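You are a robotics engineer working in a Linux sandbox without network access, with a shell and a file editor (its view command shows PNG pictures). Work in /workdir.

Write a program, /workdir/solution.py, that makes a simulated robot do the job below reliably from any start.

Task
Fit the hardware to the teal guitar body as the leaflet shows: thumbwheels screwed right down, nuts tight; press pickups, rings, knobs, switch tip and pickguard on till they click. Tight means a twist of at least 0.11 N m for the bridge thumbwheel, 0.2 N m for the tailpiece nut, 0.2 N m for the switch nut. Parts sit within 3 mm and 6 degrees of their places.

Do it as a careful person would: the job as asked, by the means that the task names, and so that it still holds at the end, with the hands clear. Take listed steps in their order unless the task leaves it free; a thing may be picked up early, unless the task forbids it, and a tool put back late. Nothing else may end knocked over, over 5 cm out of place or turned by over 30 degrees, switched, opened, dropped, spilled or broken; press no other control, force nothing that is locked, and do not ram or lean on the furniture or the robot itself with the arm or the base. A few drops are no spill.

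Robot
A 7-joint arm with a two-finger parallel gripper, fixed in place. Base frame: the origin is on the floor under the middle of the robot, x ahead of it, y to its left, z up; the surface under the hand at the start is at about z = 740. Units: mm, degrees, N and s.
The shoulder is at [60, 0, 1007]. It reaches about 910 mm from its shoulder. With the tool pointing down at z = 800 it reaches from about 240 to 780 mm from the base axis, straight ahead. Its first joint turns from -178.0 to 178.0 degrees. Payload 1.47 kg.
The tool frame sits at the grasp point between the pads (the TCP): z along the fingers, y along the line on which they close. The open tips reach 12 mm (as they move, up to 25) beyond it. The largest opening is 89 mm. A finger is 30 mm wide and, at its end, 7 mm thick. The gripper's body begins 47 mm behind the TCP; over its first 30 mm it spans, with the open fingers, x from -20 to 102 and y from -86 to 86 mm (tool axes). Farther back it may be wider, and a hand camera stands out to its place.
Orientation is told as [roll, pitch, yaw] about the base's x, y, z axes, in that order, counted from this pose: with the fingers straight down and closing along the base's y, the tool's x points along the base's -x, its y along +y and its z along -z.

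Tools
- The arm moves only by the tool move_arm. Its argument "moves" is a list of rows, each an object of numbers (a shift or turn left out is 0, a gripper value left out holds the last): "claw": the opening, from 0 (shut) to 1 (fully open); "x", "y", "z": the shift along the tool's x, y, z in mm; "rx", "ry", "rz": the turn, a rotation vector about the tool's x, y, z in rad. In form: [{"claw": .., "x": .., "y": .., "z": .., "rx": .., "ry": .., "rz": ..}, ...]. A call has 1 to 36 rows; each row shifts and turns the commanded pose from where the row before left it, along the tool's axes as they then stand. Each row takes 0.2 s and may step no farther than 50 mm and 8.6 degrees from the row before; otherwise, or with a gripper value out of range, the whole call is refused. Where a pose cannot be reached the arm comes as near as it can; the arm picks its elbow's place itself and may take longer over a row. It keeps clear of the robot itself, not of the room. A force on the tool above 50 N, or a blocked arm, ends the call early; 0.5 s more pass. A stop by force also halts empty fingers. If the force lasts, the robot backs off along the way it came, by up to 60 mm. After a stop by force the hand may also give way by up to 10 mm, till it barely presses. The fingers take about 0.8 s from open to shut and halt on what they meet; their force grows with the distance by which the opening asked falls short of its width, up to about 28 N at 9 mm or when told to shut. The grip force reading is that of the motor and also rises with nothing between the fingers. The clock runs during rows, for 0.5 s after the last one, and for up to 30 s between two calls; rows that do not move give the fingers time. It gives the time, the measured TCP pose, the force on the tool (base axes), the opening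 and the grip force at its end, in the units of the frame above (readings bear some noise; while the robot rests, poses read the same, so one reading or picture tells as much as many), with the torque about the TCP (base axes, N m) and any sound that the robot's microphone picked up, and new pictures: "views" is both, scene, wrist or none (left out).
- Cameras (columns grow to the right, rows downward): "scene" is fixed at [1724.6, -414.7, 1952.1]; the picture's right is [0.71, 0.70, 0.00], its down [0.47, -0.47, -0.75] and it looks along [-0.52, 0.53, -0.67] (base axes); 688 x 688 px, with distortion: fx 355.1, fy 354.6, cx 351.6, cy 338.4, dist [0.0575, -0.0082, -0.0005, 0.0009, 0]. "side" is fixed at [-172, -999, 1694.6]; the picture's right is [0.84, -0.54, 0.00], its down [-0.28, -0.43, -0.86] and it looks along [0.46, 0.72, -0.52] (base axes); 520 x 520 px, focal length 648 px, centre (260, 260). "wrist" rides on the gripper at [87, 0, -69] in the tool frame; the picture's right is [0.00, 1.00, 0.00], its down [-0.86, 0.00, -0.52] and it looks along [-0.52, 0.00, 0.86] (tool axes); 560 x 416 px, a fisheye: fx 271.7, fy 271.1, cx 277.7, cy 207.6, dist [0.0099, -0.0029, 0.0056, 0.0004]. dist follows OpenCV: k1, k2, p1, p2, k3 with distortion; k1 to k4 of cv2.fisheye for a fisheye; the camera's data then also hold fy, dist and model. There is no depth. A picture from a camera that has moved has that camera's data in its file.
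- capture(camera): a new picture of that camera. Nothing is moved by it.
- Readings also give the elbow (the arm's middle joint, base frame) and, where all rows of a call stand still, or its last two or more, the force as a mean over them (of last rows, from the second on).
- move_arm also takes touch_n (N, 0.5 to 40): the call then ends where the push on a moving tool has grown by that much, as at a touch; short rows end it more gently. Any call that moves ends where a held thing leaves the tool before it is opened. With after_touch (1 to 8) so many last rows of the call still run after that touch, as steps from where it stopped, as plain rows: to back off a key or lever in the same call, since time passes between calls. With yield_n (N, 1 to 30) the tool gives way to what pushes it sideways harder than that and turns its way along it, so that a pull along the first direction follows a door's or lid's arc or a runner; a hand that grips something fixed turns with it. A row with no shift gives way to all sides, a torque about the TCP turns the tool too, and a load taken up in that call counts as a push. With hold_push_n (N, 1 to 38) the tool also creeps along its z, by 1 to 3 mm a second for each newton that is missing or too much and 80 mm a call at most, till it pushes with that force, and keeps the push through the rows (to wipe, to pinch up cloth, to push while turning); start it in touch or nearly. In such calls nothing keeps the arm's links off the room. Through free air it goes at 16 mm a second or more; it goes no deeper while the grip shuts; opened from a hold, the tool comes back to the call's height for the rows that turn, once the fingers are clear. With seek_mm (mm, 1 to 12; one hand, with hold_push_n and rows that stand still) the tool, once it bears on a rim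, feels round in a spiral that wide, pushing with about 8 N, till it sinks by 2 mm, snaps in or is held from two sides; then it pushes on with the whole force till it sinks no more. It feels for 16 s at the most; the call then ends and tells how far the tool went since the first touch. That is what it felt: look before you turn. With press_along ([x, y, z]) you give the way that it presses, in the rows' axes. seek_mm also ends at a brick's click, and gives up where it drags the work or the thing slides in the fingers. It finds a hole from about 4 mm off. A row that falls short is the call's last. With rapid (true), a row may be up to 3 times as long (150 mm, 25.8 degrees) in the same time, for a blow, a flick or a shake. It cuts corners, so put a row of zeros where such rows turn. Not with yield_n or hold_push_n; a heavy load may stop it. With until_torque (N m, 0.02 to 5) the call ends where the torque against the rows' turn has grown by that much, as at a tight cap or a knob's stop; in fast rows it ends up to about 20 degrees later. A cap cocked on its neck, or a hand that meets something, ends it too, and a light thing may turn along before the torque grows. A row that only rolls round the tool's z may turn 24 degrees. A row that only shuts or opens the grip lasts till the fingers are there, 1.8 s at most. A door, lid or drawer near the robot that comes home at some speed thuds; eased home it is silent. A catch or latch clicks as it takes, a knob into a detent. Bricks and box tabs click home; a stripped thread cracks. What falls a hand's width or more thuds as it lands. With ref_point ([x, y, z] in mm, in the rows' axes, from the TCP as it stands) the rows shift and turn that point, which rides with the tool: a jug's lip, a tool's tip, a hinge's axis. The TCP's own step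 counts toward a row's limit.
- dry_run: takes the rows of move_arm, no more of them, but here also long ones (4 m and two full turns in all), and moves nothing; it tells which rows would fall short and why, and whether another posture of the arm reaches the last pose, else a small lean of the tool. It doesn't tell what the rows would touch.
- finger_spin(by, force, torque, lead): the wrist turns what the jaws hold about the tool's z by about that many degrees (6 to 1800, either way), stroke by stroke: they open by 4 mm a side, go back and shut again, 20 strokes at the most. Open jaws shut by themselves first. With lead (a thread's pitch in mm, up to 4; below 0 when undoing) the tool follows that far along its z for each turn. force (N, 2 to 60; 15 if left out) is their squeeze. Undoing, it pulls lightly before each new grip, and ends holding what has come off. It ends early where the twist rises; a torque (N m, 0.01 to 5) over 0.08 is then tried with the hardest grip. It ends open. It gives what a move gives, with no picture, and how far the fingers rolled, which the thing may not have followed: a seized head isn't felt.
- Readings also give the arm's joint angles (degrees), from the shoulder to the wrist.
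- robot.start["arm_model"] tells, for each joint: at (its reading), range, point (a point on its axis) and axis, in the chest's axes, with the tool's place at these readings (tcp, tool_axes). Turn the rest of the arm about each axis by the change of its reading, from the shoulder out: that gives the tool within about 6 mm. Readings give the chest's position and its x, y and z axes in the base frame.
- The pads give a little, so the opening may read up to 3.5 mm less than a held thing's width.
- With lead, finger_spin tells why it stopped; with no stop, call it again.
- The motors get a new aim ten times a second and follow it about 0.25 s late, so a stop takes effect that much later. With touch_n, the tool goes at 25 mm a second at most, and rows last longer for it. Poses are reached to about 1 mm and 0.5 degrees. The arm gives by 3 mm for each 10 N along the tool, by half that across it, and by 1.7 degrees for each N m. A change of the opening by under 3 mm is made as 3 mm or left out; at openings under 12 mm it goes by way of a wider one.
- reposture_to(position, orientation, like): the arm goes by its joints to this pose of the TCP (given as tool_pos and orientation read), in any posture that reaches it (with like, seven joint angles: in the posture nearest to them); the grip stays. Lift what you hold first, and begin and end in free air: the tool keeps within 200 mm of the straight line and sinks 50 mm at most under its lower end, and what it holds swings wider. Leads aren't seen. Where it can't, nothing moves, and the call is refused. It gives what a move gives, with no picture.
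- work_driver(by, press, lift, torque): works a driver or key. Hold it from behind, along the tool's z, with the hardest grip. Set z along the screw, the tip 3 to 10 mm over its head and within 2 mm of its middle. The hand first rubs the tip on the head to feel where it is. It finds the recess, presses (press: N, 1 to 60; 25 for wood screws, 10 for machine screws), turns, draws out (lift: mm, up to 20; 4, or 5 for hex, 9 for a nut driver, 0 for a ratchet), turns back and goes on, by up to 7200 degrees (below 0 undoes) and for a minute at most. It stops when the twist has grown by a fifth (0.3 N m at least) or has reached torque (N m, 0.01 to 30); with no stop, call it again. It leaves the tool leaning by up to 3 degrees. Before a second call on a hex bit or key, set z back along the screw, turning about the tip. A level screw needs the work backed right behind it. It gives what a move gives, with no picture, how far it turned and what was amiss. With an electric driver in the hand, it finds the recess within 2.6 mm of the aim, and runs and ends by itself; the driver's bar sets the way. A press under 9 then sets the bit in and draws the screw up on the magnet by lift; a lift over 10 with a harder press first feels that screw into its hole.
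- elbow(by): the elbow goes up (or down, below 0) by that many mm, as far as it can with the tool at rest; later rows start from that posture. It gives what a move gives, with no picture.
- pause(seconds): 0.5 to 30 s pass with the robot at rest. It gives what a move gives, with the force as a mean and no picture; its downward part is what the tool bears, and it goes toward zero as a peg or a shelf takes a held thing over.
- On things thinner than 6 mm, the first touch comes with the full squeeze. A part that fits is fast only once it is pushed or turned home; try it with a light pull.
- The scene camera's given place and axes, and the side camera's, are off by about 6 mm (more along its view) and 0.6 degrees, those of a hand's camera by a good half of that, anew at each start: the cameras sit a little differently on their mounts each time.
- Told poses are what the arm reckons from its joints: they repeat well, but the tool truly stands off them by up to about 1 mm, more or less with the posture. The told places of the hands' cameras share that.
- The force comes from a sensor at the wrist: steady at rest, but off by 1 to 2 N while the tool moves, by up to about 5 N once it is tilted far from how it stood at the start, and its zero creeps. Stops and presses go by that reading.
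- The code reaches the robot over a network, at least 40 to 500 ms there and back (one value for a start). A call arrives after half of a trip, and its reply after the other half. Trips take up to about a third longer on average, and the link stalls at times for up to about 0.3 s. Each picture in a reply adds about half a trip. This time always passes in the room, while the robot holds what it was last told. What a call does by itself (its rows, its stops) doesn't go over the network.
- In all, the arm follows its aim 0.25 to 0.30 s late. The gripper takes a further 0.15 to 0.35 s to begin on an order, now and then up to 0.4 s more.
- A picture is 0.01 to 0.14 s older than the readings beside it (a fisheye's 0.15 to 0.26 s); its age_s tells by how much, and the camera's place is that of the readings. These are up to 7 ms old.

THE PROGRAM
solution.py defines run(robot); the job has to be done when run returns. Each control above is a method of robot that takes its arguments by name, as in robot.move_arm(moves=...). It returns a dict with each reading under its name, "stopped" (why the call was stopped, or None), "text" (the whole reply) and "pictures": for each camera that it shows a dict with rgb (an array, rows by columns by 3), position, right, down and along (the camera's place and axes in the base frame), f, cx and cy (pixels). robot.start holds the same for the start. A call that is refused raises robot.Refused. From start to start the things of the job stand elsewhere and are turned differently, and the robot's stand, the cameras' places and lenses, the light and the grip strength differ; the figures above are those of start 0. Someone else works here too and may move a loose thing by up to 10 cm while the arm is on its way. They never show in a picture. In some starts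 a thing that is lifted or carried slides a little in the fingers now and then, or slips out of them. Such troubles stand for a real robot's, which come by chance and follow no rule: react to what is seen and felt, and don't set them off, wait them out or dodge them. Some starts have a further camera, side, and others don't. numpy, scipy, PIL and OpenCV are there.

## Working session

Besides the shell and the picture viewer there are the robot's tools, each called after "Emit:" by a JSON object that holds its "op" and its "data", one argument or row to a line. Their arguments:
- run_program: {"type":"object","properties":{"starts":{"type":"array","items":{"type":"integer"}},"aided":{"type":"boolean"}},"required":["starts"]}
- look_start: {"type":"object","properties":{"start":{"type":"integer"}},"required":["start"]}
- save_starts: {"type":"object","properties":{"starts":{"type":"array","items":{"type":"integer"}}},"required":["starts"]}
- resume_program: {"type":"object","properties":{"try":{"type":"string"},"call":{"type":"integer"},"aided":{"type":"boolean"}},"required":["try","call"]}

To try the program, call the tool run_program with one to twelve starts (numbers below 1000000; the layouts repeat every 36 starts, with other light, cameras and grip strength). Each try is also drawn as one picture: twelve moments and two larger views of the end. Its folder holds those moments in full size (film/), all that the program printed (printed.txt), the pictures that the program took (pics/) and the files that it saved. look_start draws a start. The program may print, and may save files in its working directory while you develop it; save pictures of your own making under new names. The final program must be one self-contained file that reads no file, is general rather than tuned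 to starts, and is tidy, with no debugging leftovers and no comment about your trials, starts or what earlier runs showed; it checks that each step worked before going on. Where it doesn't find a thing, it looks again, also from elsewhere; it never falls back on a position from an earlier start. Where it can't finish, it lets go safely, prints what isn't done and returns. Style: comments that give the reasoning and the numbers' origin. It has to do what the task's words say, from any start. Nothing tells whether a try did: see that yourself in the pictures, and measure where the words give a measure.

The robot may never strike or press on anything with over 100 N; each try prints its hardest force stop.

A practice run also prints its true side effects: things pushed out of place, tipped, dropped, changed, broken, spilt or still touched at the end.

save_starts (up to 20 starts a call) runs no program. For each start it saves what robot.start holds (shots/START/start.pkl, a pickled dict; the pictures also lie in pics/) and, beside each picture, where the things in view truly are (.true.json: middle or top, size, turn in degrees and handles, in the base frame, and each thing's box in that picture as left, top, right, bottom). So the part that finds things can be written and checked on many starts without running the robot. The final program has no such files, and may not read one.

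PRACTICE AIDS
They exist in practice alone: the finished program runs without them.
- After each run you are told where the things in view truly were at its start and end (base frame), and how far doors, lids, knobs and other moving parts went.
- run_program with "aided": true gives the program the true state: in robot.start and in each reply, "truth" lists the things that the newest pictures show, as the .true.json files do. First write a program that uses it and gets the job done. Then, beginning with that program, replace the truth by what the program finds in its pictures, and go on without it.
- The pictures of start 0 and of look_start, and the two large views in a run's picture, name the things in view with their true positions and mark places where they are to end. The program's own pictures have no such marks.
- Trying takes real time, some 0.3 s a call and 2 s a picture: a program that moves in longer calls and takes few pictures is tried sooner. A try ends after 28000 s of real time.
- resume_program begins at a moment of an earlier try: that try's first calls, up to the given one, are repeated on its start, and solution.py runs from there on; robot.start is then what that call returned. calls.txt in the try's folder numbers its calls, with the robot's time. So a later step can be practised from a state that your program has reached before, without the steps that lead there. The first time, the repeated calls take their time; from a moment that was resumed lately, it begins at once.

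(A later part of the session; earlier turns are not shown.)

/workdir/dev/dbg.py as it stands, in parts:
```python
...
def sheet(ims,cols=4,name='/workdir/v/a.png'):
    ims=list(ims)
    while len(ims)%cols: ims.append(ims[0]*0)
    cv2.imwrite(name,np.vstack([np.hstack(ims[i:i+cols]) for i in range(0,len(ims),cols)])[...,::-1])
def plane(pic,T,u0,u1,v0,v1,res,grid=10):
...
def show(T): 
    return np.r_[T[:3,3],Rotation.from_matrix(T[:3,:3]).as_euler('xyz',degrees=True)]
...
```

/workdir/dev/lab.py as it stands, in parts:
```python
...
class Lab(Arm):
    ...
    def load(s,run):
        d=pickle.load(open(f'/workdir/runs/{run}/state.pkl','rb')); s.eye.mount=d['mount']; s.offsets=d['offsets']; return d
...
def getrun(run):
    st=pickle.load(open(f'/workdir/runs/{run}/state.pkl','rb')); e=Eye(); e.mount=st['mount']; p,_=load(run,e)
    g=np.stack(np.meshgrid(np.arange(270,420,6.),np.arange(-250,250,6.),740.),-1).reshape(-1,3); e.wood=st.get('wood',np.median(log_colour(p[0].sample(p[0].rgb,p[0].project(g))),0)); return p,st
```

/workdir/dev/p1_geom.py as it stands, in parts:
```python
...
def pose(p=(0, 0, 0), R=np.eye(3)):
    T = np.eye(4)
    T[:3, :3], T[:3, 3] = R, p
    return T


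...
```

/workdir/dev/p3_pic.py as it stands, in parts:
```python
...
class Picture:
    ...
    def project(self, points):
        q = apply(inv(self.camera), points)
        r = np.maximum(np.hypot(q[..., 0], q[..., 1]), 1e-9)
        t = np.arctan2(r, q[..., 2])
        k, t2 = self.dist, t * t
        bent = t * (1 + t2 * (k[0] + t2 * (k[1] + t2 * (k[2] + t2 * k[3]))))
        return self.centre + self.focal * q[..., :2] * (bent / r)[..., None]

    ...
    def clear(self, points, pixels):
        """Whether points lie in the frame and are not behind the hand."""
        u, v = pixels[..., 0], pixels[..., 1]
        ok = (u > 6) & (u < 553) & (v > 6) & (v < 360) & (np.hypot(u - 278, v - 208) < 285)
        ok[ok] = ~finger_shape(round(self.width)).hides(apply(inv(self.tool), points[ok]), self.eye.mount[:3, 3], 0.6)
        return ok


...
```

View /workdir/v/leaf8.png

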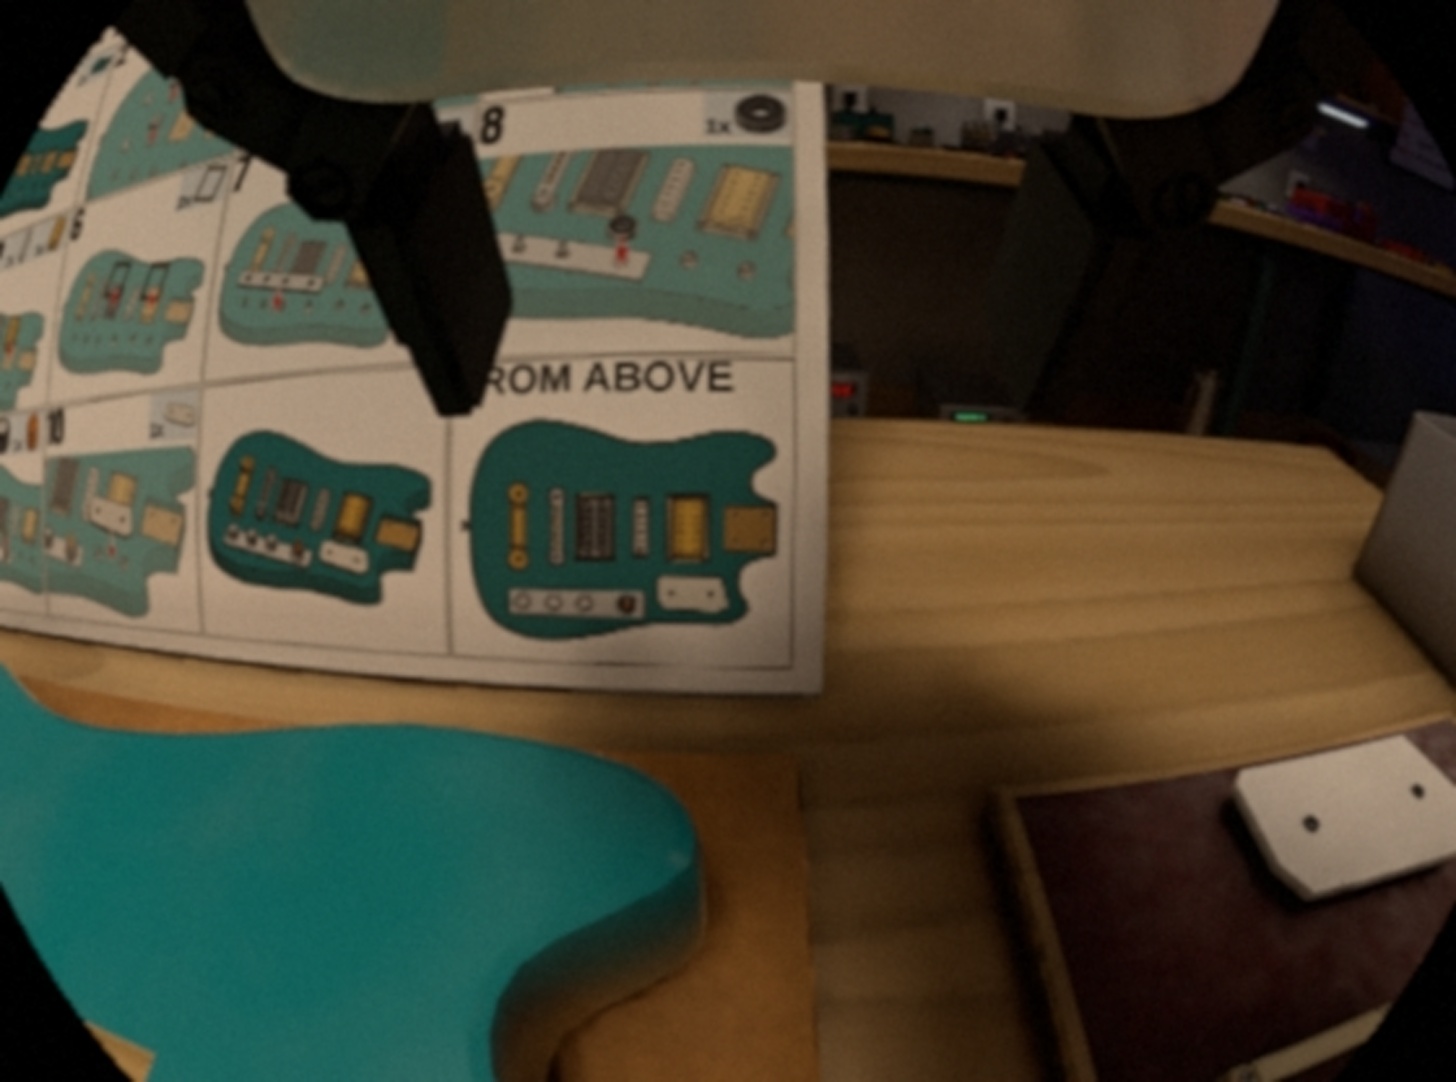

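```bash
cd /workdir; for s in 0 36 72 108 180 216; do echo == $s; cat runs/013_start$s/log.txt | cut -c1-900; done; cat runs/013_start144/printed.txt | tail -20
```

```text
== 0
body [612.98  40.37 783.99   0.19   0.16  -0.65] 0.6801168030432518 mount [ 89.88   2.82 -72.62 -31.68  -0.04  89.91]
thumbwheel [485.57 365.68 748.18   0.12  -1.47   0.62] q 0.68 next 0.00
plan thumbwheel 24 cost 0.94 lean 0 bite 6.8 H [  0.     0.    26.33 180.     0.   180.  ]
#29 gripped thumbwheel t=55 p=[485.36 365.53 774.49] F=[-0.16  0.01  0.21] M=[-0.02 -0.04  0.01] w=21.9 g=27.5 
   in hand [-0.33 -0.15 -0.08  0.84  0.76  0.01] q 0.56 F [-0.28  0.02  0.29]
   body moved [-0.12  0.04  0.03  0.06  0.   -0.05] q 0.60 in hand [-0.57 -0.13 -0.33  0.39  1.89  0.  ] q 0.56
    touch part in body [ -36.7    73.84   22.4     0.17    0.19 -100.01] F [-0.2 -0.1 -0.2]
#38 move_arm t=76 p=[576.07 113.13 816.28] F=[-0.33 -0.23  6.68] M=[-0.11  0.01  0.02] w=21.9 g=27.9 the tool went since the first touch: [-0.5, 0.1, -0.6] | stopped in row 3: it sank and bears again, or is held from two sides; the commanded pose is now the measured one
    seek part in body [ -37.1    72.96    5.51    1.37    0.19 -100.01] F [-0.33 -0.23  6.68]
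#39 finger_spin t=141 p=[576.47 114.03 813.28] F=[-0.2   0.22  0.22] M=[-0.03  0.    0.  ] w=32.7 g=0.1 fingers rolled: 1160.0 | strokes: 7
#39 spin t=141 p=[576.47 114.03 813.28] F=[-0.2   0.22  0.22] M=[-0.03  0.    0.  ] w=32.7 g=0.1 fingers rolled: 1160.0 | strokes: 7
#40 finger_spin t=176 p=[576.57 113.13 812.78] F=[0.07 0.12 0.17] M=[-0.02 -0.01 -0.01] w=33.5 g=0.0 fingers rolled: 256.0 | strokes: 4 | stopped: the twist at the wrist rose to the torque asked for
#40 spin t=176 p=[576.57 113.13 812.78] F=[0.07 0.12 0.17] M=[-0.02 -0.01 -0.01] w=33.5 g=0.0 fingers rolled: 256.0 | strokes: 4 | stopped: the twist at the wrist rose to the torque asked for
    truth [([576.0, 113.0, 791.0], 176.0, 0)]
#42 shut t=178 p=[576.53 113.15 812.78] F=[-0.03  0.11  0.19] M=[-0.02 -0.02 -0.01] w=21.6 g=28.2 
    tq 0.18 21.6
    tq 0.19 21.6
    tq 0.23 21.6
    tq 0.26 21.6
    tq 0.24 21.9
    tq 0.21 21.9
    tq 0.19 21.9
    tq 0.1 21.9
    tq 0.09 21.6
    tq 0.11 21.6
    tq 0.16 21.6
    tq 0.2 21.6
    truth [([576.0, 113.0, 791.0], 168.0, 0)]
    tq -0.16 21.6
    tq -0.2 21.6
    tq -0.19 21.6
    tq -0.17 21.6
    tq -0.16 21.6
    tq -0.13 21.6
    tq -0.13 21.6
    tq -0.08 21.6
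    tq -0.07 21.6
    tq -0.05 21.6
    tq -0.02 21.6
    tq -0.03 21.6
    tq -0.02 21.6
    tq -0.02 21.6
    tq -0.03 21.6
    tq -0.02 21.6
    truth [([576.0, 113.0, 791.0], -149.0, 0)]
== 36
body [611.98  39.43 784.01   0.13   0.22  -0.84] 0.7601237393644646 mount [ 84.7   -3.06 -68.02 -31.28   0.03  90.03]
knob [537.24 365.25 748.86   0.66   0.94  -0.86] q 0.68 next 0.00
plan knob 24 cost 0.45 lean 0 bite 14.5 H [  0.     0.    25.57 180.     0.   150.  ]
#29 gripped knob t=59 p=[537.79 364.45 774.31] F=[ 0.07 -0.11 -0.1 ] M=[0.02 0.03 0.  ] w=21.6 g=28.1 
   in hand [ 0.69 -0.28  0.16 -0.3  -0.09 -0.01] q 0.57 F [ 0.15 -0.03  0.27]
   body moved [-0.35 -0.18  0.02 -0.06 -0.01  0.06] q 0.66 in hand [ 0.75  0.17 -0.14  0.37 -0.37  0.01] q 0.57
    touch part in body [-94.36  76.44  10.55  -0.38   0.09   0.31] F [ 1.1  0.9 -0.3]
    truth []
    press touch, tips at 25.6
      25.5 [-0.9 -0.1  3.8]      25.2 [-1.7  0.3  7.1]      25.1 [-2.5 -0.7 10.5]#47 move_arm t=88 p=[519.19 118.09 833.37] F=[-6.2 -0.6 14.2] M=[0.   0.18 0.01] w=0.0 g=21.8 heard: snap
      24.4 [-6.2 -0.6 14.2]      24.3 [-8.4 -2.2 18.4]      24.3 [-9.1 -1.4 21.4]      24.3 [-10.9  -2.   25.3]      24.3 [-12.9  -2.4  29.2]      24.3 [-14.7  -3.   33.4]      24.2 [-16.8  -3.6  37.3]      24.2 [-18.7  -4.1  41.3]#55 move_arm t=101 p=[520.29 118.19 833.57] F=[-2.4 -0.8  4.1] M=[ 0.04  0.08 -0.01] w=0.0 g=22.5 stops so far: 1, the hardest at 50 N | stopped in row 3: the force on the tool passed its limit at 50 N (the readings are from after the stop); the commanded pose is now the measured one
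      24.6 [-2.4 -0.8  4.1]#56 move_arm t=102 p=[520.29 118.19 833.57] F=[-3.4 -0.8  7.8] M=[0.02 0.11 0.  ] w=0.0 g=22.0 stops so far: 1, the hardest at 50 N
      24.6 [-3.4 -0.8  7.8]#57 move_arm t=104 p=[520.29 118.29 833.57] F=[-5.2 -1.4 12.1] M=[0.02 0.18 0.  ] w=0.0 g=22.0 stops so far: 1, the hardest at 50 N
      24.6 [-5.2 -1.4 12.1]#58 move_arm t=105 p=[519.99 117.99 856.37] F=[-0.11 -0.24  0.33] M=[0.02 0.01 0.01] w=0.0 g=22.8 stops so far: 1, the hardest at 50 N
#59 move_arm t=108 p=[519.89 118.09 842.57] F=[ 0.18 -0.04 -0.07] M=[0.02 0.04 0.  ] w=0.0 g=22.9 stops so far: 1, the hardest at 50 N

    again touch, tips at 33.6
#60 move_arm t=110 p=[520.09 117.99 872.97] F=[-0.06 -0.16  0.4 ] M=[-0.01  0.03  0.  ] w=0.0 g=23.0 stops so far: 1, the hardest at 50 N
    truth []
#62 move_arm t=111 p=[519.8  118.1  899.83] F=[-0.1 -0.2 -0.4] M=[ 0.03 -0.01 -0.01] w=0.0 g=23.0 stops so far: 1, the hardest at 50 N
#63 reposture_to t=118 p=[ 623.3  -282.6   900.13] F=[ 0.3  0.2 -0.4] M=[-0.01  0.04  0.01] w=0.0 g=23.0 stops so far: 1, the hardest at 50 N
#64 move_arm t=120 p=[ 623.7  -282.5   835.33] F=[ 0.25 -0.16 -0.38] M=[0.04 0.05 0.01] w=0.0 g=22.8 stops so far: 1, the hardest at 50 N
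#66 move_arm t=122 p=[ 624.03 -282.18  900.35] F=[ 0.7 -0.3  0. ] M=[0.05 0.08 0.  ] w=0.0 g=22.5 stops so far: 1, the hardest at 50 N
#67 reposture_to t=126 p=[ 613.33 -268.58  900.35] F=[ 0.3 -0.1 -0.1] M=[0.02 0.05 0.  ] w=0.0 g=22.4 stops so far: 1, the hardest at 50 N
#68 move_arm t=127 p=[ 613.13 -267.88  834.85] F=[ 0.46 -0.06 -0.35] M=[-0.02  0.    0.01] w=0.0 g=22.6 stops so far: 1, the hardest at 50 N
#70 move_arm t=129 p=[ 612.92 -267.99  900.04] F=[ 0.4 -0.1 -0.5] M=[0.02 0.05 0.  ] w=0.0 g=23.1 stops so far: 1, the hardest at 50 N
#71 reposture_to t=133 p=[ 603.12 -287.69  900.14] F=[-0.1  0.2 -0.2] M=[-0.02  0.    0.01] w=0.0 g=22.0 stops so far: 1, the hardest at 50 N
#72 move_arm t=135 p=[ 603.32 -288.29  834.24] F=[ 0.65 -0.21 -0.49] M=[-0.01  0.06  0.  ] w=0.0 g=23.4 stops so far: 1, the hardest at 50 N
ring [ 611.73 -280.07  748.82   -0.36   -0.11   -0.45] q 0.67 next 0.00
plan ring 10 cost 0.90 lean 0 bite 7.0 H [  0.     0.    23.61 180.     0.   180.  ]
#74 move_arm t=137 p=[ 603.34 -288.39  899.61] F=[ 0.6 -0.1 -0.4] M=[0.01 0.08 0.  ] w=0.0 g=22.7 stops so far: 1, the hardest at 50 N
#75 reposture_to t=142 p=[ 611.64 -280.09  900.61] F=[ 0.3 -0.1 -0.2] M=[0.02 0.04 0.  ] w=0.0 g=22.9 stops so far: 1, the hardest at 50 N
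#76 move_arm t=144 p=[ 611.84 -279.59  797.11] F=[ 0.6  -0.2  -0.53] M=[0.03 0.06 0.  ] w=0.0 g=22.5 stops so far: 1, the hardest at 50 N
#77 move_arm t=146 p=[ 611.74 -279.39  796.91] F=[ 0.37  0.   -0.12] M=[0.02 0.06 0.  ] w=58.1 g=0.1 stops so far: 1, the hardest at 50 N
#78 move_arm t=149 p=[ 611.84 -280.29  772.31] F=[ 0.29 -0.05 -0.19] M=[-0.02  0.05  0.01] w=58.1 g=0.1 stops so far: 1, the hardest at 50 N
#79 move_arm t=151 p=[ 611.84 -280.29  772.51] F=[ 0.2  -0.01 -0.04] M=[0.01 0.04 0.  ] w=49.9 g=27.4 stops so far: 1, the hardest at 50 N
#79 gripped ring t=151 p=[ 611.84 -280.29  772.51] F=[ 0.2  -0.01 -0.04] M=[0.01 0.04 0.  ] w=49.9 g=27.4 stops so far: 1, the hardest at 50 N
#80 move_arm t=152 p=[ 612.24 -280.79  802.21] F=[0.13 0.14 0.08] M=[0.   0.06 0.  ] w=49.9 g=27.8 stops so far: 1, the hardest at 50 N
   in hand [-0.08  0.08 -0.08  0.37  0.02 -0.32] q 0.63 F [0.13 0.14 0.08]
#82 move_arm t=155 p=[ 612.04 -280.28  899.97] F=[ 0.4 -0.1 -0.2] M=[0.   0.05 0.  ] w=49.9 g=28.1 stops so far: 1, the hardest at 50 N
#83 reposture_to t=159 p=[612.04  63.82 899.67] F=[ 0.2 -0.3 -0.3] M=[0.05 0.02 0.01] w=49.9 g=27.8 stops so far: 1, the hardest at 50 N
#84 move_arm t=160 p=[611.84  65.22 831.87] F=[ 0.6  -0.01 -0.48] M=[0.02 0.06 0.01] w=49.9 g=28.3 stops so far: 1, the hardest at 50 N
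   body moved [ 0.46  0.21 -0.01 -0.1  -0.05 -0.06] q 0.73 in hand [-0.18  0.1   0.21  0.62  0.06 -0.36] q 0.64
#86 move_arm t=163 p=[612.26  63.5  831.89] F=[ 0.37 -0.21 -0.2 ] M=[0.05 0.08 0.  ] w=49.9 g=27.9 stops so far: 1, the hardest at 50 N
#87 move_arm t=166 p=[612.56  64.3  811.99] F=[0. 0. 0.] M=[0.06 0.03 0.  ] w=49.9 g=27.5 stops so far: 1, the hardest at 50 N
    touch part in body [  0.15  24.7    4.38   0.19  -0.15 179.88] F [0. 0. 0.]
#88 move_arm t=167 p=[612.86  64.3  812.29] F=[ 0.26 -0.1  -0.1 ] M=[0.03 0.05 0.  ] w=53.9 g=0.0 stops so far: 1, the hardest at 50 N
#89 move_arm t=169 p=[612.26  64.1  846.49] F=[ 0.03 -0.12  0.24] M=[ 0.07  0.01 -0.01] w=53.9 g=0.1 stops so far: 1, the hardest at 50 N
#91 move_arm t=171 p=[612.39  63.99 846.5 ] F=[ 0.21 -0.1  -0.1 ] M=[0.02 0.05 0.  ] w=40.7 g=0.0 stops so far: 1, the hardest at 50 N
#92 move_arm t=173 p=[612.79  64.29 823.8 ] F=[ 0.34 -0.01 -0.42] M=[0.   0.04 0.  ] w=40.7 g=0.0 stops so far: 1, the hardest at 50 N
#93 move_arm t=175 p=[613.29  64.59 818.8 ] F=[ 0.2 -0.1  0.5] M=[0.02 0.05 0.01] w=40.7 g=0.0 stops so far: 1, the hardest at 50 N
    press touch, tips at 11.0
#94 move_arm t=176 p=[613.69  64.59 818.7 ] F=[-1.  -0.3  3.6] M=[0.05 0.08 0.  ] w=40.7 g=0.4 stops so far: 1, the hardest at 50 N
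      10.9 [-1.  -0.3  3.6]#95 move_arm t=178 p=[613.69  64.69 818.7 ] F=[-0.6  0.   6. ] M=[0.05 0.04 0.01] w=41.1 g=0.0 stops so far: 1, the hardest at 50 N
      10.9 [-0.6  0.   6. ]#96 move_arm t=179 p=[613.69  64.79 818.6 ] F=[-2.3 -0.3  9.6] M=[0.05 0.13 0.01] w=41.1 g=1.0 stops so far: 1, the hardest at 50 N
      10.8 [-2.3 -0.3  9.6]#97 move_arm t=181 p=[613.79  64.99 818.4 ] F=[-4.4 -0.6 12.7] M=[0.04 0.15 0.01] w=41.6 g=2.2 stops so far: 1, the hardest at 50 N
      10.6 [-4.4 -0.6 12.7]#98 move_arm t=184 p=[614.69  64.89 815.8 ] F=[-1.6  0.8 10.2] M=[0.25 0.15 0.03] w=46.4 g=0.0 heard: snap | stops so far: 1, the hardest at 50 N
      8.0 [-1.6  0.8 10.2]#99 move_arm t=186 p=[614.89  64.59 817.4 ] F=[-5.9  0.  17.4] M=[-0.01  0.21 -0.01] w=38.7 g=2.9 stops so far: 1, the hardest at 50 N
      9.6 [-5.9  0.  17.4]#100 move_arm t=187 p=[614.69  65.09 817.2 ] F=[-7.4  0.1 20.9] M=[-0.08  0.32 -0.02] w=39.2 g=3.9 stops so far: 1, the hardest at 50 N
      9.4 [-7.4  0.1 20.9]#101 move_arm t=189 p=[614.69  65.09 817.2 ] F=[-8.5 -0.1 22.5] M=[-0.04  0.33 -0.02] w=39.2 g=4.2 stops so far: 1, the hardest at 50 N
      9.4 [-8.5 -0.1 22.5]#102 move_arm t=190 p=[614.69  65.19 817.1 ] F=[-10.5  -0.2  25.9] M=[-0.08  0.39 -0.03] w=39.6 g=5.5 stops so far: 1, the hardest at 50 N
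      9.3 [-10.5  -0.2  25.9]#103 move_arm t=192 p=[614.69  65.19 817.  ] F=[-12.3  -0.3  29.6] M=[-0.11  0.47 -0.03] w=40.0 g=6.8 stops so far: 1, the hardest at 50 N
      9.2 [-12.3  -0.3  29.6]#104 move_arm t=195 p=[614.79  64.99 817.3 ] F=[-13.7  -1.5  33.9] M=[-0.19  0.49  0.  ] w=38.1 g=7.0 stops so far: 1, the hardest at 50 N
      9.5 [-13.7  -1.5  33.9]#105 move_arm t=197 p=[615.09  65.19 816.3 ] F=[-14.7  -1.2  36. ] M=[-0.15  0.47 -0.02] w=43.1 g=10.0 stops so far: 1, the hardest at 50 N
      8.5 [-14.7  -1.2  36. ]#106 move_arm t=200 p=[615.19  65.29 816.3 ] F=[-16.5  -1.4  38.8] M=[-0.18  0.59  0.  ] w=42.5 g=10.1 stops so far: 1, the hardest at 50 N
      8.5 [-16.5  -1.4  38.8]#107 move_arm t=201 p=[616.29  54.09 801.5 ] F=[-1.8 -0.6  4.7] M=[-0.07  0.12 -0.02] w=44.0 g=1.2 stops so far: 1, the hardest at 50 N | stopped in row 3: the held thing left the tool; the commanded pose is now the measured one
      -6.3 [-1.8 -0.6  4.7]#108 move_arm t=203 p=[615.89  55.29 826.8 ] F=[ 0.28 -0.07  0.05] M=[-0.03  0.04  0.01] w=41.1 g=0.0 stops so far: 1, the hardest at 50 N
#109 move_arm t=206 p=[615.99  54.09 812.2 ] F=[ 0.42 -0.18 -0.01] M=[0.04 0.05 0.  ] w=41.1 g=0.0 stops so far: 1, the hardest at 50 N

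    again touch, tips at 4.4
#110 move_arm t=207 p=[615.89  55.29 842.7 ] F=[ 0.   -0.08  0.16] M=[0.01 0.04 0.  ] w=41.1 g=0.1 stops so far: 1, the hardest at 50 N
    truth [([613.0, 65.0, 789.0], 90.0, 0)]
== 72
body [611.42  39.02 783.99   0.15   0.17  -0.81] 0.672533644448992 mount [ 88.22   4.34 -71.4  -31.55   0.17  89.89]
bridge pickup [ 510.24 -315.46  748.6    -0.1     0.39   -0.38] q 0.45 next 0.00
plan bridge pickup 8 cost 0.79 lean 0 bite 11.6 H [  0.    0.   36.5 180.    0.  180. ]
#29 gripped bridge pickup t=54 p=[ 510.25 -315.71  784.66] F=[-0.17  0.02 -0.04] M=[-0.02  0.06 -0.02] w=38.0 g=28.0 
   in hand [ 0.42 -0.11  0.17  0.16 -1.09 -0.5 ] q 0.41 F [-0.43 -0.03 -0.76]
   body moved [ 0.29  0.14  0.06 -0.19  0.01 -0.09] q 0.62 in hand [ 0.29  0.46  0.44  0.71 -0.79  0.33] q 0.43
    touch part in body [ -0.19  24.71 -10.3    0.1    0.04 179.93] F [ 0.2 -0.1 -0.1]
    press touch, tips at 16.6
      16.6 [-1.3 -0.2  3.4]      16.5 [-3.5 -0.7  7.3]      16.5 [-5.6 -0.8 10.9]      16.3 [-7.6 -1.1 14.3]      16.3 [-9.4 -1.5 18. ]      16.3 [-11.4  -1.5  21.4]      16.2 [-13.2  -1.8  24.8]      16.2 [-13.8  -2.7  27.7]      16.1 [-16.9  -2.2  31.8]      16.1 [-17.3  -3.3  34.7]#54 move_arm t=86 p=[612.5   63.93 823.86] F=[-20.   -2.7  37. ] M=[-0.04  0.57  0.13] w=0.0 g=21.6 heard: snap
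      15.3 [-20.   -2.7  37. ]      15.3 [-21.8  -2.8  40.6]#56 move_arm t=89 p=[613.8   63.93 823.96] F=[-3.3 -0.3  6.2] M=[0.   0.03 0.01] w=0.0 g=22.0 stops so far: 1, the hardest at 50 N | stopped in row 3: the force on the tool passed its limit at 50 N (the readings are from after the stop); the commanded pose is now the measured one
      15.4 [-3.3 -0.3  6.2]#57 move_arm t=90 p=[613.8   63.93 823.96] F=[-3.8 -0.6  6.8] M=[0.02 0.07 0.01] w=0.0 g=21.8 stops so far: 1, the hardest at 50 N
      15.4 [-3.8 -0.6  6.8]#58 move_arm t=92 p=[613.8   63.53 848.86] F=[-0.1   0.09  0.09] M=[ 0.   -0.01  0.  ] w=0.0 g=22.2 stops so far: 1, the hardest at 50 N
#59 move_arm t=94 p=[613.5   63.93 834.86] F=[0.06 0.03 0.11] M=[0.   0.01 0.  ] w=0.0 g=22.3 stops so far: 1, the hardest at 50 N

    again touch, tips at 26.3
#60 move_arm t=95 p=[613.7   63.63 865.36] F=[-0.32 -0.2   0.15] M=[-0.01  0.01  0.  ] w=0.0 g=22.0 stops so far: 1, the hardest at 50 N
    truth [([613.0, 65.0, 786.0], 89.0, 0)]
#62 move_arm t=96 p=[613.2   63.86 899.06] F=[-0.1  0.  -0.1] M=[0. 0. 0.] w=0.0 g=22.4 stops so far: 1, the hardest at 50 N
#63 reposture_to t=100 p=[ 623.2  -282.64  899.96] F=[-0.1  0.1 -0.1] M=[-0.01 -0.01  0.  ] w=0.0 g=22.5 stops so far: 1, the hardest at 50 N
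#64 move_arm t=102 p=[ 623.7  -282.14  834.86] F=[ 0.06 -0.02 -0.44] M=[-0.02 -0.04  0.  ] w=0.0 g=22.1 stops so far: 1, the hardest at 50 N
#66 move_arm t=103 p=[ 623.89 -282.76  900.67] F=[-0.3 -0.5 -0.1] M=[ 0.06 -0.05  0.  ] w=0.0 g=22.3 stops so far: 1, the hardest at 50 N
#67 reposture_to t=106 p=[ 613.69 -268.36  899.97] F=[ 0.1  0.  -0.2] M=[0.   0.01 0.  ] w=0.0 g=22.9 stops so far: 1, the hardest at 50 N
#68 move_arm t=107 p=[ 612.89 -268.16  835.07] F=[ 0.09 -0.34 -0.59] M=[-0.01  0.    0.  ] w=0.0 g=22.4 stops so far: 1, the hardest at 50 N
#70 move_arm t=108 p=[ 612.62 -268.17  900.79] F=[-0.5 -0.1 -0.6] M=[ 0.02 -0.06  0.  ] w=0.0 g=22.4 stops so far: 1, the hardest at 50 N
#71 reposture_to t=112 p=[ 603.32 -287.87  900.09] F=[0. 0. 0.] M=[0.   0.01 0.  ] w=0.0 g=22.0 stops so far: 1, the hardest at 50 N
#72 move_arm t=113 p=[ 603.52 -288.37  834.89] F=[ 0.01 -0.28 -0.22] M=[0.02 0.02 0.  ] w=0.0 g=22.6 stops so far: 1, the hardest at 50 N
ring [ 610.69 -281.12  749.5     0.31   -0.01   -0.5 ] q 0.67 next 0.00
plan ring 10 cost 0.90 lean 0 bite 7.0 H [  0.    0.   23.6 180.    0.  180. ]
#74 move_arm t=115 p=[ 603.93 -288.25  900.2 ] F=[-0.4 -0.2 -0.3] M=[ 0.02 -0.06  0.  ] w=0.0 g=21.8 stops so far: 1, the hardest at 50 N
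#75 reposture_to t=120 p=[ 610.33 -281.35  899.5 ] F=[ 0.   0.  -0.1] M=[0. 0. 0.] w=0.0 g=21.8 stops so far: 1, the hardest at 50 N
#76 move_arm t=122 p=[ 610.83 -281.05  798.4 ] F=[ 0.22 -0.14 -0.34] M=[0.04 0.   0.  ] w=0.0 g=22.6 stops so far: 1, the hardest at 50 N
#77 move_arm t=123 p=[ 610.83 -281.05  798.6 ] F=[-0.1  -0.22 -0.03] M=[ 0.02 -0.01  0.  ] w=58.0 g=0.0 stops so far: 1, the hardest at 50 N
#78 move_arm t=125 p=[ 611.33 -281.15  772.5 ] F=[-0.27 -0.05 -0.1 ] M=[ 0.01 -0.04  0.  ] w=58.0 g=0.1 stops so far: 1, the hardest at 50 N
#79 move_arm t=127 p=[ 611.13 -281.35  772.7 ] F=[-0.28 -0.05 -0.17] M=[ 0.01 -0.04  0.  ] w=49.9 g=27.5 stops so far: 1, the hardest at 50 N
#79 gripped ring t=127 p=[ 611.13 -281.35  772.7 ] F=[-0.28 -0.05 -0.17] M=[ 0.01 -0.04  0.  ] w=49.9 g=27.5 stops so far: 1, the hardest at 50 N
#80 move_arm t=129 p=[ 610.73 -281.25  803.2 ] F=[-0.03  0.09  0.17] M=[ 0.02 -0.01  0.  ] w=49.9 g=27.5 stops so far: 1, the hardest at 50 N
   in hand [-0.34 -0.19 -0.03 -0.03 -0.1  -0.44] q 0.59 F [-0.03  0.09  0.17]
#82 move_arm t=130 p=[ 610.93 -281.34  900.39] F=[ 0.2 -0.1 -0.2] M=[0.   0.02 0.  ] w=49.9 g=27.5 stops so far: 1, the hardest at 50 N
#83 reposture_to t=134 p=[612.23  64.66 900.19] F=[ 0.   0.  -0.4] M=[ 0.01 -0.01  0.  ] w=49.9 g=27.5 stops so far: 1, the hardest at 50 N
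#84 move_arm t=135 p=[612.43  63.66 831.19] F=[ 0.31 -0.06 -0.57] M=[ 0.   -0.01  0.  ] w=49.9 g=27.7 stops so far: 1, the hardest at 50 N
   body moved [ 0.61  0.05  0.05 -0.15  0.03  0.06] q 0.62 in hand [-0.11  0.04  0.2  -0.82 -1.11 -0.23] q 0.60
#86 move_arm t=137 p=[612.54  63.68 831.5 ] F=[ 0.   -0.01 -0.14] M=[-0.01  0.    0.  ] w=49.9 g=27.2 stops so far: 1, the hardest at 50 N
#87 move_arm t=140 p=[612.74  63.88 810.  ] F=[-0.1 -0.2  0.5] M=[ 0.02 -0.01  0.  ] w=49.9 g=27.5 stops so far: 1, the hardest at 50 N
    touch part in body [  0.1   24.56   2.38   0.04   0.06 179.96] F [-0.1 -0.2  0.5]
#88 move_arm t=141 p=[612.74  63.88 810.  ] F=[ 0.   -0.15  0.2 ] M=[0.02 0.01 0.  ] w=53.9 g=0.0 stops so far: 1, the hardest at 50 N
#89 move_arm t=143 p=[612.24  63.58 845.2 ] F=[-0.31 -0.33  0.28] M=[ 0.05 -0.04 -0.01] w=53.9 g=0.1 stops so far: 1, the hardest at 50 N
#91 move_arm t=144 p=[612.25  63.69 845.11] F=[-0.13 -0.34 -0.07] M=[ 0.06 -0.02 -0.01] w=40.9 g=0.1 stops so far: 1, the hardest at 50 N
#92 move_arm t=145 p=[613.35  64.29 823.51] F=[ 0.17 -0.45 -0.24] M=[ 0.03 -0.01 -0.01] w=40.9 g=0.1 stops so far: 1, the hardest at 50 N
#93 move_arm t=147 p=[613.65  64.39 818.71] F=[-0.4 -0.3  0.4] M=[ 0.05 -0.04  0.  ] w=40.9 g=0.1 stops so far: 1, the hardest at 50 N
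    press touch, tips at 10.9
#94 move_arm t=148 p=[613.85  64.69 818.61] F=[-0.6 -0.9  3.1] M=[ 0.05 -0.02  0.  ] w=40.9 g=0.5 stops so far: 1, the hardest at 50 N
      10.8 [-0.6 -0.9  3.1]#95 move_arm t=149 p=[613.85  64.59 818.51] F=[-2.1  0.   6.3] M=[0.05 0.03 0.  ] w=41.2 g=0.3 stops so far: 1, the hardest at 50 N
      10.7 [-2.1  0.   6.3]#96 move_arm t=150 p=[613.95  64.59 818.41] F=[-3.9  0.   9.7] M=[0.05 0.09 0.  ] w=41.2 g=0.6 stops so far: 1, the hardest at 50 N
      10.6 [-3.9  0.   9.7]#97 move_arm t=152 p=[614.05  64.79 818.31] F=[-5.8 -0.2 13. ] M=[0.03 0.14 0.  ] w=41.5 g=1.8 stops so far: 1, the hardest at 50 N
      10.5 [-5.8 -0.2 13. ]#98 move_arm t=154 p=[614.85  63.99 818.11] F=[-5.6 -1.9 14.4] M=[0.22 0.24 0.09] w=38.0 g=7.4 heard: snap | stops so far: 1, the hardest at 50 N
      10.3 [-5.6 -1.9 14.4]#99 move_arm t=156 p=[615.15  64.09 817.91] F=[-5.1 -1.8 17.4] M=[-0.03  0.35  0.07] w=38.3 g=2.0 stops so far: 1, the hardest at 50 N
      10.1 [-5.1 -1.8 17.4]#100 move_arm t=158 p=[615.15  64.49 816.41] F=[-7.9 -1.4 20.2] M=[-0.13  0.31  0.  ] w=45.5 g=5.4 stops so far: 1, the hardest at 50 N
      8.6 [-7.9 -1.4 20.2]#101 move_arm t=160 p=[615.15  63.79 817.81] F=[-8.9 -1.9 22.9] M=[-0.01  0.34  0.03] w=38.0 g=10.2 stops so far: 1, the hardest at 50 N
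      10.0 [-8.9 -1.9 22.9]#102 move_arm t=161 p=[615.25  64.39 817.61] F=[-10.9  -2.1  27. ] M=[-0.17  0.45  0.02] w=39.1 g=5.4 stops so far: 1, the hardest at 50 N
      9.8 [-10.9  -2.1  27. ]#103 move_arm t=162 p=[615.35  64.29 817.51] F=[-12.6  -1.2  30.5] M=[-0.13  0.52 -0.01] w=39.7 g=5.9 stops so far: 1, the hardest at 50 N
      9.7 [-12.6  -1.2  30.5]#104 move_arm t=164 p=[615.35  64.39 817.41] F=[-13.   -1.9  33.2] M=[-0.17  0.56  0.  ] w=40.0 g=6.2 stops so far: 1, the hardest at 50 N
      9.6 [-13.   -1.9  33.2]#105 move_arm t=165 p=[615.35  64.39 814.21] F=[-13.9  -2.2  34.2] M=[-0.07  0.57 -0.03] w=52.8 g=17.4 stops so far: 1, the hardest at 50 N
      6.4 [-13.9  -2.2  34.2]#106 move_arm t=168 p=[615.65  64.39 816.81] F=[-17.2  -2.2  41.7] M=[-0.24  0.71  0.08] w=42.9 g=14.6 stops so far: 1, the hardest at 50 N
      9.0 [-17.2  -2.2  41.7]#107 move_arm t=169 p=[616.05  64.09 815.51] F=[-17.1  -2.1  41. ] M=[-0.21  0.55  0.  ] w=49.3 g=15.9 stops so far: 1, the hardest at 50 N
      7.7 [-17.1  -2.1  41. ]#108 move_arm t=170 p=[612.95  63.79 818.81] F=[ 0.75 -0.21  0.91] M=[ 0.01  0.01 -0.01] w=38.9 g=0.0 stops so far: 1, the hardest at 50 N | stopped in row 3: the held thing left the tool; the commanded pose is now the measured one
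#109 move_arm t=172 p=[612.95  63.69 817.71] F=[-0.5 -0.5  0.5] M=[0.08 0.   0.01] w=41.2 g=0.1 stops so far: 1, the hardest at 50 N

    again touch, tips at 9.9
#110 move_arm t=173 p=[613.05  63.69 847.81] F=[-0.3  -0.14  0.34] M=[ 0.01 -0.03  0.  ] w=41.2 g=0.1 stops so far: 1, the hardest at 50 N
    truth [([613.0, 65.0, 789.0], 89.0, 0)]
== 108
body [612.61  40.18 784.     0.11   0.19  -0.85] 0.7760213761934501 mount [ 86.25  -0.01 -70.23 -31.32   0.21  89.98]
control plate [718. 365. 756.   0.   0.  90.] q 0.00 next 0.00
Traceback (most recent call last):
  File "solution.py", line 56, in run
    get('control plate',(718,365,757.5),[turn(Z,90),turn(Z,-90)],748,pose((-94,49,0),turn(Z,90)),[0],(0,15,-15,30,-30,45,-45),up=32); release(); told(a,'control plate')
    ~~~^^^^^^^^^^^^^^^^^^^^^^^^^^^^^^^^^^^^^^^^^^^^^^^^^^^^^^^^^^^^^^^^^^^^^^^^^^^^^^^^^^^^^^^^^^^^^^^^^^^^^^^^^^^^^^^^^^^^^^^^^^^^^
  File "solution.py", line 10, in get
    g,W=plan(a,kind,P,ground(P[:3,3],z),[B@D@pose(R=turn(Z,y)) for y in yaws],bodypts(),leans)
        ~~~~^^^^^^^^^^^^^^^^^^^^^^^^^^^^^^^^^^^^^^^^^^^^^^^^^^^^^^^^^^^^^^^^^^^^^^^^^^^^^^^^^^
  File "/workdir/dev/lab.py", line 71, in plan
    return best[1:]
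           ~~~~^^^^
TypeError: 'NoneType' object is not subscriptable
== 180
body [611.87  40.17 783.99   0.07   0.24  -0.1 ] 0.7851048324103033 mount [ 87.03  -1.78 -74.35 -31.27  -0.23  90.04]
pickguard [ 701.45 -325.7   759.73    1.32   -0.02   90.51] q 0.83 next 0.00
plan pickguard 156 cost 1.00 lean 15 bite 8.3 H [  2.51   0.    20.54 180.    15.   180.  ]
#25 gripped pickguard t=40 p=[ 702.09 -318.06  779.41] F=[0.26 0.13 0.03] M=[-0.02  0.02  0.01] w=42.2 g=27.4 
   in hand [ 0.22 -0.12 -0.15 -0.38  0.45  0.75] q 0.69 F [-0.11  0.43  0.19]
   body moved [-0.83  0.14 -0.    0.02 -0.    0.08] q 0.84 in hand [ 0.49 -0.32 -0.23 -0.99  0.38  0.17] q 0.69
    touch part in body [-78.54 -92.85  11.27   0.08  -0.4   89.81] F [-0.3  0.1  0.3]
    press touch, tips at 12.4
      12.4 [-0.8  0.   3.7]      12.3 [-2.   0.7  7.4]      12.3 [-4.2  1.  11.5]      12.2 [-6.1  1.3 15.5]      12.2 [-8.1  1.6 19.4]      12.1 [-10.2   1.8  23.4]      12.1 [-12.2   2.   27.4]      12.0 [-14.3   2.2  31.2]      11.9 [-16.3   2.6  35.3]#49 move_arm t=71 p=[532.51 -53.05 819.63] F=[-17.4   2.5  36.3] M=[ 0.12  0.45 -0.02] w=0.0 g=22.0 heard: snap
      11.0 [-17.4   2.5  36.3]      11.0 [-19.5   2.7  41.5]#51 move_arm t=74 p=[532.81 -52.55 819.83] F=[-1.4  0.3  1.4] M=[ 0.   -0.03  0.02] w=0.0 g=21.9 stops so far: 1, the hardest at 51 N | stopped in row 3: the force on the tool passed its limit at 51 N (the readings are from after the stop); the commanded pose is now the measured one
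      11.2 [-1.4  0.3  1.4]#52 move_arm t=75 p=[532.91 -52.45 819.73] F=[-4.4  1.6  8.3] M=[0.08 0.14 0.03] w=0.0 g=21.9 stops so far: 1, the hardest at 51 N
      11.1 [-4.4  1.6  8.3]#53 move_arm t=76 p=[532.91 -52.45 819.73] F=[-6.6  2.1 12.4] M=[0.06 0.18 0.03] w=0.0 g=22.1 stops so far: 1, the hardest at 51 N
      11.1 [-6.6  2.1 12.4]#54 move_arm t=78 p=[533.01 -53.15 842.93] F=[0.14 0.09 0.14] M=[0.   0.03 0.  ] w=0.0 g=20.2 stops so far: 1, the hardest at 51 N
#55 move_arm t=80 p=[533.91 -53.15 828.73] F=[0.09 0.07 0.05] M=[-0.01  0.01  0.02] w=0.0 g=20.5 stops so far: 1, the hardest at 51 N

    again touch, tips at 20.1
#56 move_arm t=81 p=[533.71 -52.75 859.63] F=[-0.22 -0.06  0.03] M=[0.   0.03 0.01] w=0.0 g=20.3 stops so far: 1, the hardest at 51 N
#58 move_arm t=83 p=[533.09 -53.07 899.22] F=[ 0.1  0.  -0.3] M=[0.   0.02 0.01] w=0.0 g=20.8 stops so far: 1, the hardest at 51 N
#59 reposture_to t=85 p=[543.39 -50.87 899.82] F=[ 0.   0.2 -0.1] M=[-0.02  0.    0.01] w=0.0 g=20.2 stops so far: 1, the hardest at 51 N
#60 move_arm t=86 p=[543.99 -51.17 875.42] F=[ 0.36 -0.03 -0.37] M=[0.   0.03 0.01] w=0.0 g=20.6 stops so far: 1, the hardest at 51 N
#62 move_arm t=87 p=[543.55 -51.14 900.08] F=[ 0.2  0.3 -0.3] M=[-0.04  0.03  0.  ] w=0.0 g=20.7 stops so far: 1, the hardest at 51 N
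#63 reposture_to t=90 p=[529.45 -40.64 899.98] F=[ 0.2 -0.1 -0.2] M=[0.02 0.02 0.01] w=0.0 g=20.0 stops so far: 1, the hardest at 51 N
#64 move_arm t=91 p=[529.15 -41.74 875.48] F=[ 0.08  0.16 -0.38] M=[-0.02  0.    0.  ] w=0.0 g=20.8 stops so far: 1, the hardest at 51 N
#66 move_arm t=92 p=[528.55 -41.74 900.58] F=[ 0.1 -0.1 -0.1] M=[0.01 0.01 0.  ] w=0.0 g=20.0 stops so far: 1, the hardest at 51 N
#67 reposture_to t=96 p=[526.65 -63.24 899.98] F=[ 0.2  0.2 -0.2] M=[-0.02  0.04  0.  ] w=0.0 g=20.4 stops so far: 1, the hardest at 51 N
#68 move_arm t=97 p=[526.85 -63.14 875.48] F=[ 0.38  0.   -0.33] M=[0.01 0.   0.01] w=0.0 g=20.5 stops so far: 1, the hardest at 51 N
#70 move_arm t=98 p=[526.56 -62.65 900.29] F=[-0.3  0.  -0.1] M=[ 0.   -0.04  0.  ] w=0.0 g=20.6 stops so far: 1, the hardest at 51 N
#71 reposture_to t=101 p=[480.36 -52.55 899.69] F=[ 0.6 -0.4 -0.3] M=[0.04 0.03 0.04] w=0.0 g=20.7 stops so far: 1, the hardest at 51 N
#72 move_arm t=102 p=[481.26 -52.35 820.09] F=[ 0.82 -0.22 -0.1 ] M=[0.04 0.06 0.05] w=0.0 g=19.9 stops so far: 1, the hardest at 51 N
== 216
body [612.23  39.9  783.99   0.04   0.16  -0.41] 0.7142331226106183 mount [ 89.63   2.14 -72.65 -31.31   0.2   89.97]
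middle pickup [ 498.13 -221.35  757.5   -91.47    1.56  173.36] q 0.13 next 0.12
plan middle pickup 124 cost 4.18 lean -35 bite 8.9 H [  2.46   0.    31.77 145.     0.   -90.  ]
#29 gripped middle pickup t=52 p=[ 494.18 -250.06  774.76] F=[-1.13  1.43 -1.11] M=[ 0.17  0.   -0.15] w=26.8 g=28.1 
   in hand [ 0.12 -0.03 -0.4   0.26 -0.34  0.11] q 0.05 F [-0.6   1.55 -3.13]
   put [403.27 -60.5  762.09   0.88  -0.43   0.48]
middle pickup [398.5  -58.66 741.25   2.38   5.5   -2.67] q 0.13 next 0.00
plan middle pickup 8 cost 0.81 lean 0 bite 11.6 H [  0.     0.    37.53 180.     0.     0.  ]
#56 gripped middle pickup t=94 p=[402.4  -59.53 778.41] F=[ 0.18 -0.11 -0.12] M=[0.02 0.03 0.01] w=18.0 g=27.9 
   in hand [ 0.54  0.06 -0.06  0.69  1.57  2.09] q 0.20 F [-0.19  0.14 -0.46]
   body moved [ 0.21  0.02 -0.01 -0.08 -0.01 -0.1 ] q 0.69 in hand [-0.   -0.14  0.01  0.43  0.52  2.16] q 0.23
    touch part in body [  0.43 -32.42 -10.43   0.03  -0.08  -0.11] F [0.  0.3 0.5]
    press touch, tips at 37.5
      37.5 [-1.7  0.   3. ]      37.5 [-1.7  0.   6. ]      37.5 [-2.1  0.7  9. ]      37.6 [-3.5  0.5 12.2]      37.5 [-4.8  0.8 16.3]      37.4 [-3.8 -0.3 16.4]      37.3 [-7.3 -0.2 21.2]      37.3 [-8.2 -0.9 23.9]      37.2 [-7.7 -0.5 26.4]      37.1 [-9.9 -0.3 29.8]      37.1 [-11.2   0.   32.7]      36.8 [-10.9   0.1  34.7]      36.6 [-10.2   0.3  35.7]      35.8 [-9.1  0.1 36.7]
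    again touch, tips at 35.7
    truth [([622.0, 7.0, 838.0], -91.0, 87)]
```

```bash
cd /workdir; cat > /tmp/m1.py <<'E'
import sys; sys.path.insert(0,'/workdir/dev')
from lab import *
from p7_find import *
R=pickle.load(open('/tmp/survey.pkl','rb')); print([r['run'] for r in R])
ims=[]
for r in R[:12:2]:
    m=r['maps']; im=np.dstack([m['plain'],m['teal']//2+m['wood']//3,(r['raised']*110+(1-r['free'])*120).astype('uint8')])
    im[~r['seen']]=0
    ims.append(np.ascontiguousarray(im[::-1,::-1])); print(show(r['B']))
sheet(ims,2)
E
python /tmp/m1.py
```

```text
['014_start123', '014_start41', '014_start46', '014_start56', '014_start74', '014_start99', '015_start360', '015_start361', '015_start362', '015_start363', '015_start364', '015_start365', '015_start366', '015_start367', '015_start368', '015_start369', '015_start370', '015_start371']
[657.06 -10.41 784.01   0.17   0.09  -2.44]
[614.86 -18.2  783.99   0.14   0.11   1.58]
[614.02  26.31 784.01   0.15   0.14  -0.25]
[611.83  41.2  783.99   0.31   0.41  -0.68]
[613.11  25.52 784.01   0.27   0.39  -0.31]
[613.31 -25.72 784.01   0.07   0.15  -0.21]
```

View /workdir/v/a.png

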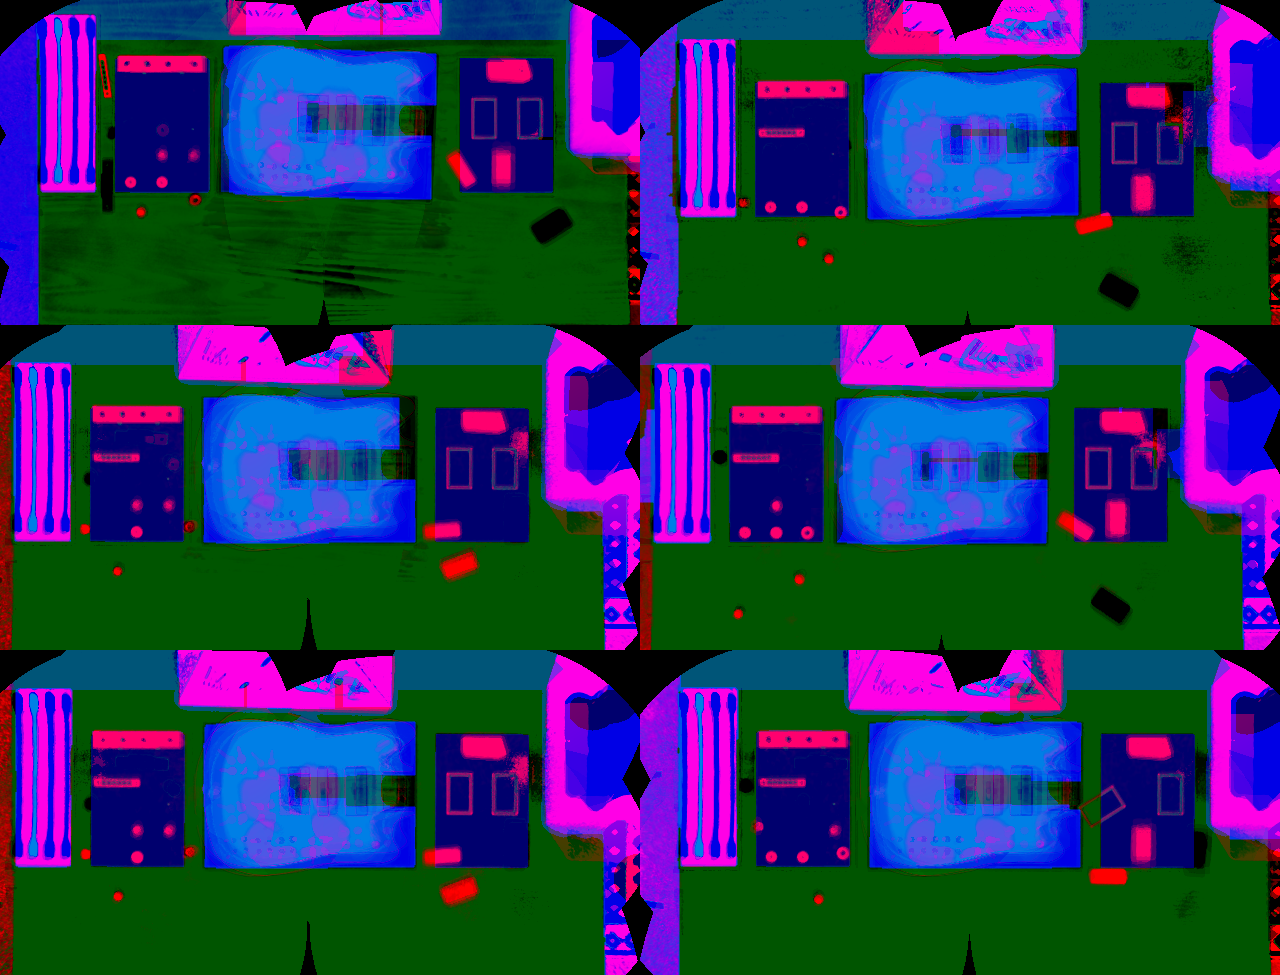

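```bash
cd /workdir; cat > /tmp/m2.py <<'E'
import sys; sys.path.insert(0,'/workdir/dev')
from lab import *
from p7_find import *
pics,st=getrun('015_start360'); P=[p for p in pics if p.tag=='survey']
ims=[]
for z in (820,840,860):
    acc=[]
    for p in P[6:]:
        T=pose((0,0,z)); im=plane(p,T,440,900,-720,-380,1,0).astype(float)
        xs=np.arange(440,900,1.); ys=np.arange(-380,-720,-1.); Q=np.stack(np.broadcast_arrays(xs[None,:],ys[:,None],float(z)),-1)
        ok=p.clear(Q,p.project(Q)); acc.append((im*ok[...,None],ok))
    im=(sum(a for a,_ in acc)/np.maximum(sum(o*1. for _,o in acc),1)[...,None]).astype('uint8'); cv2.putText(im,str(z),(5,20),0,.7,(255,255,0),2); ims.append(im)
sheet(ims,3)
E
python /tmp/m2.py
```

```text
(no output)
```

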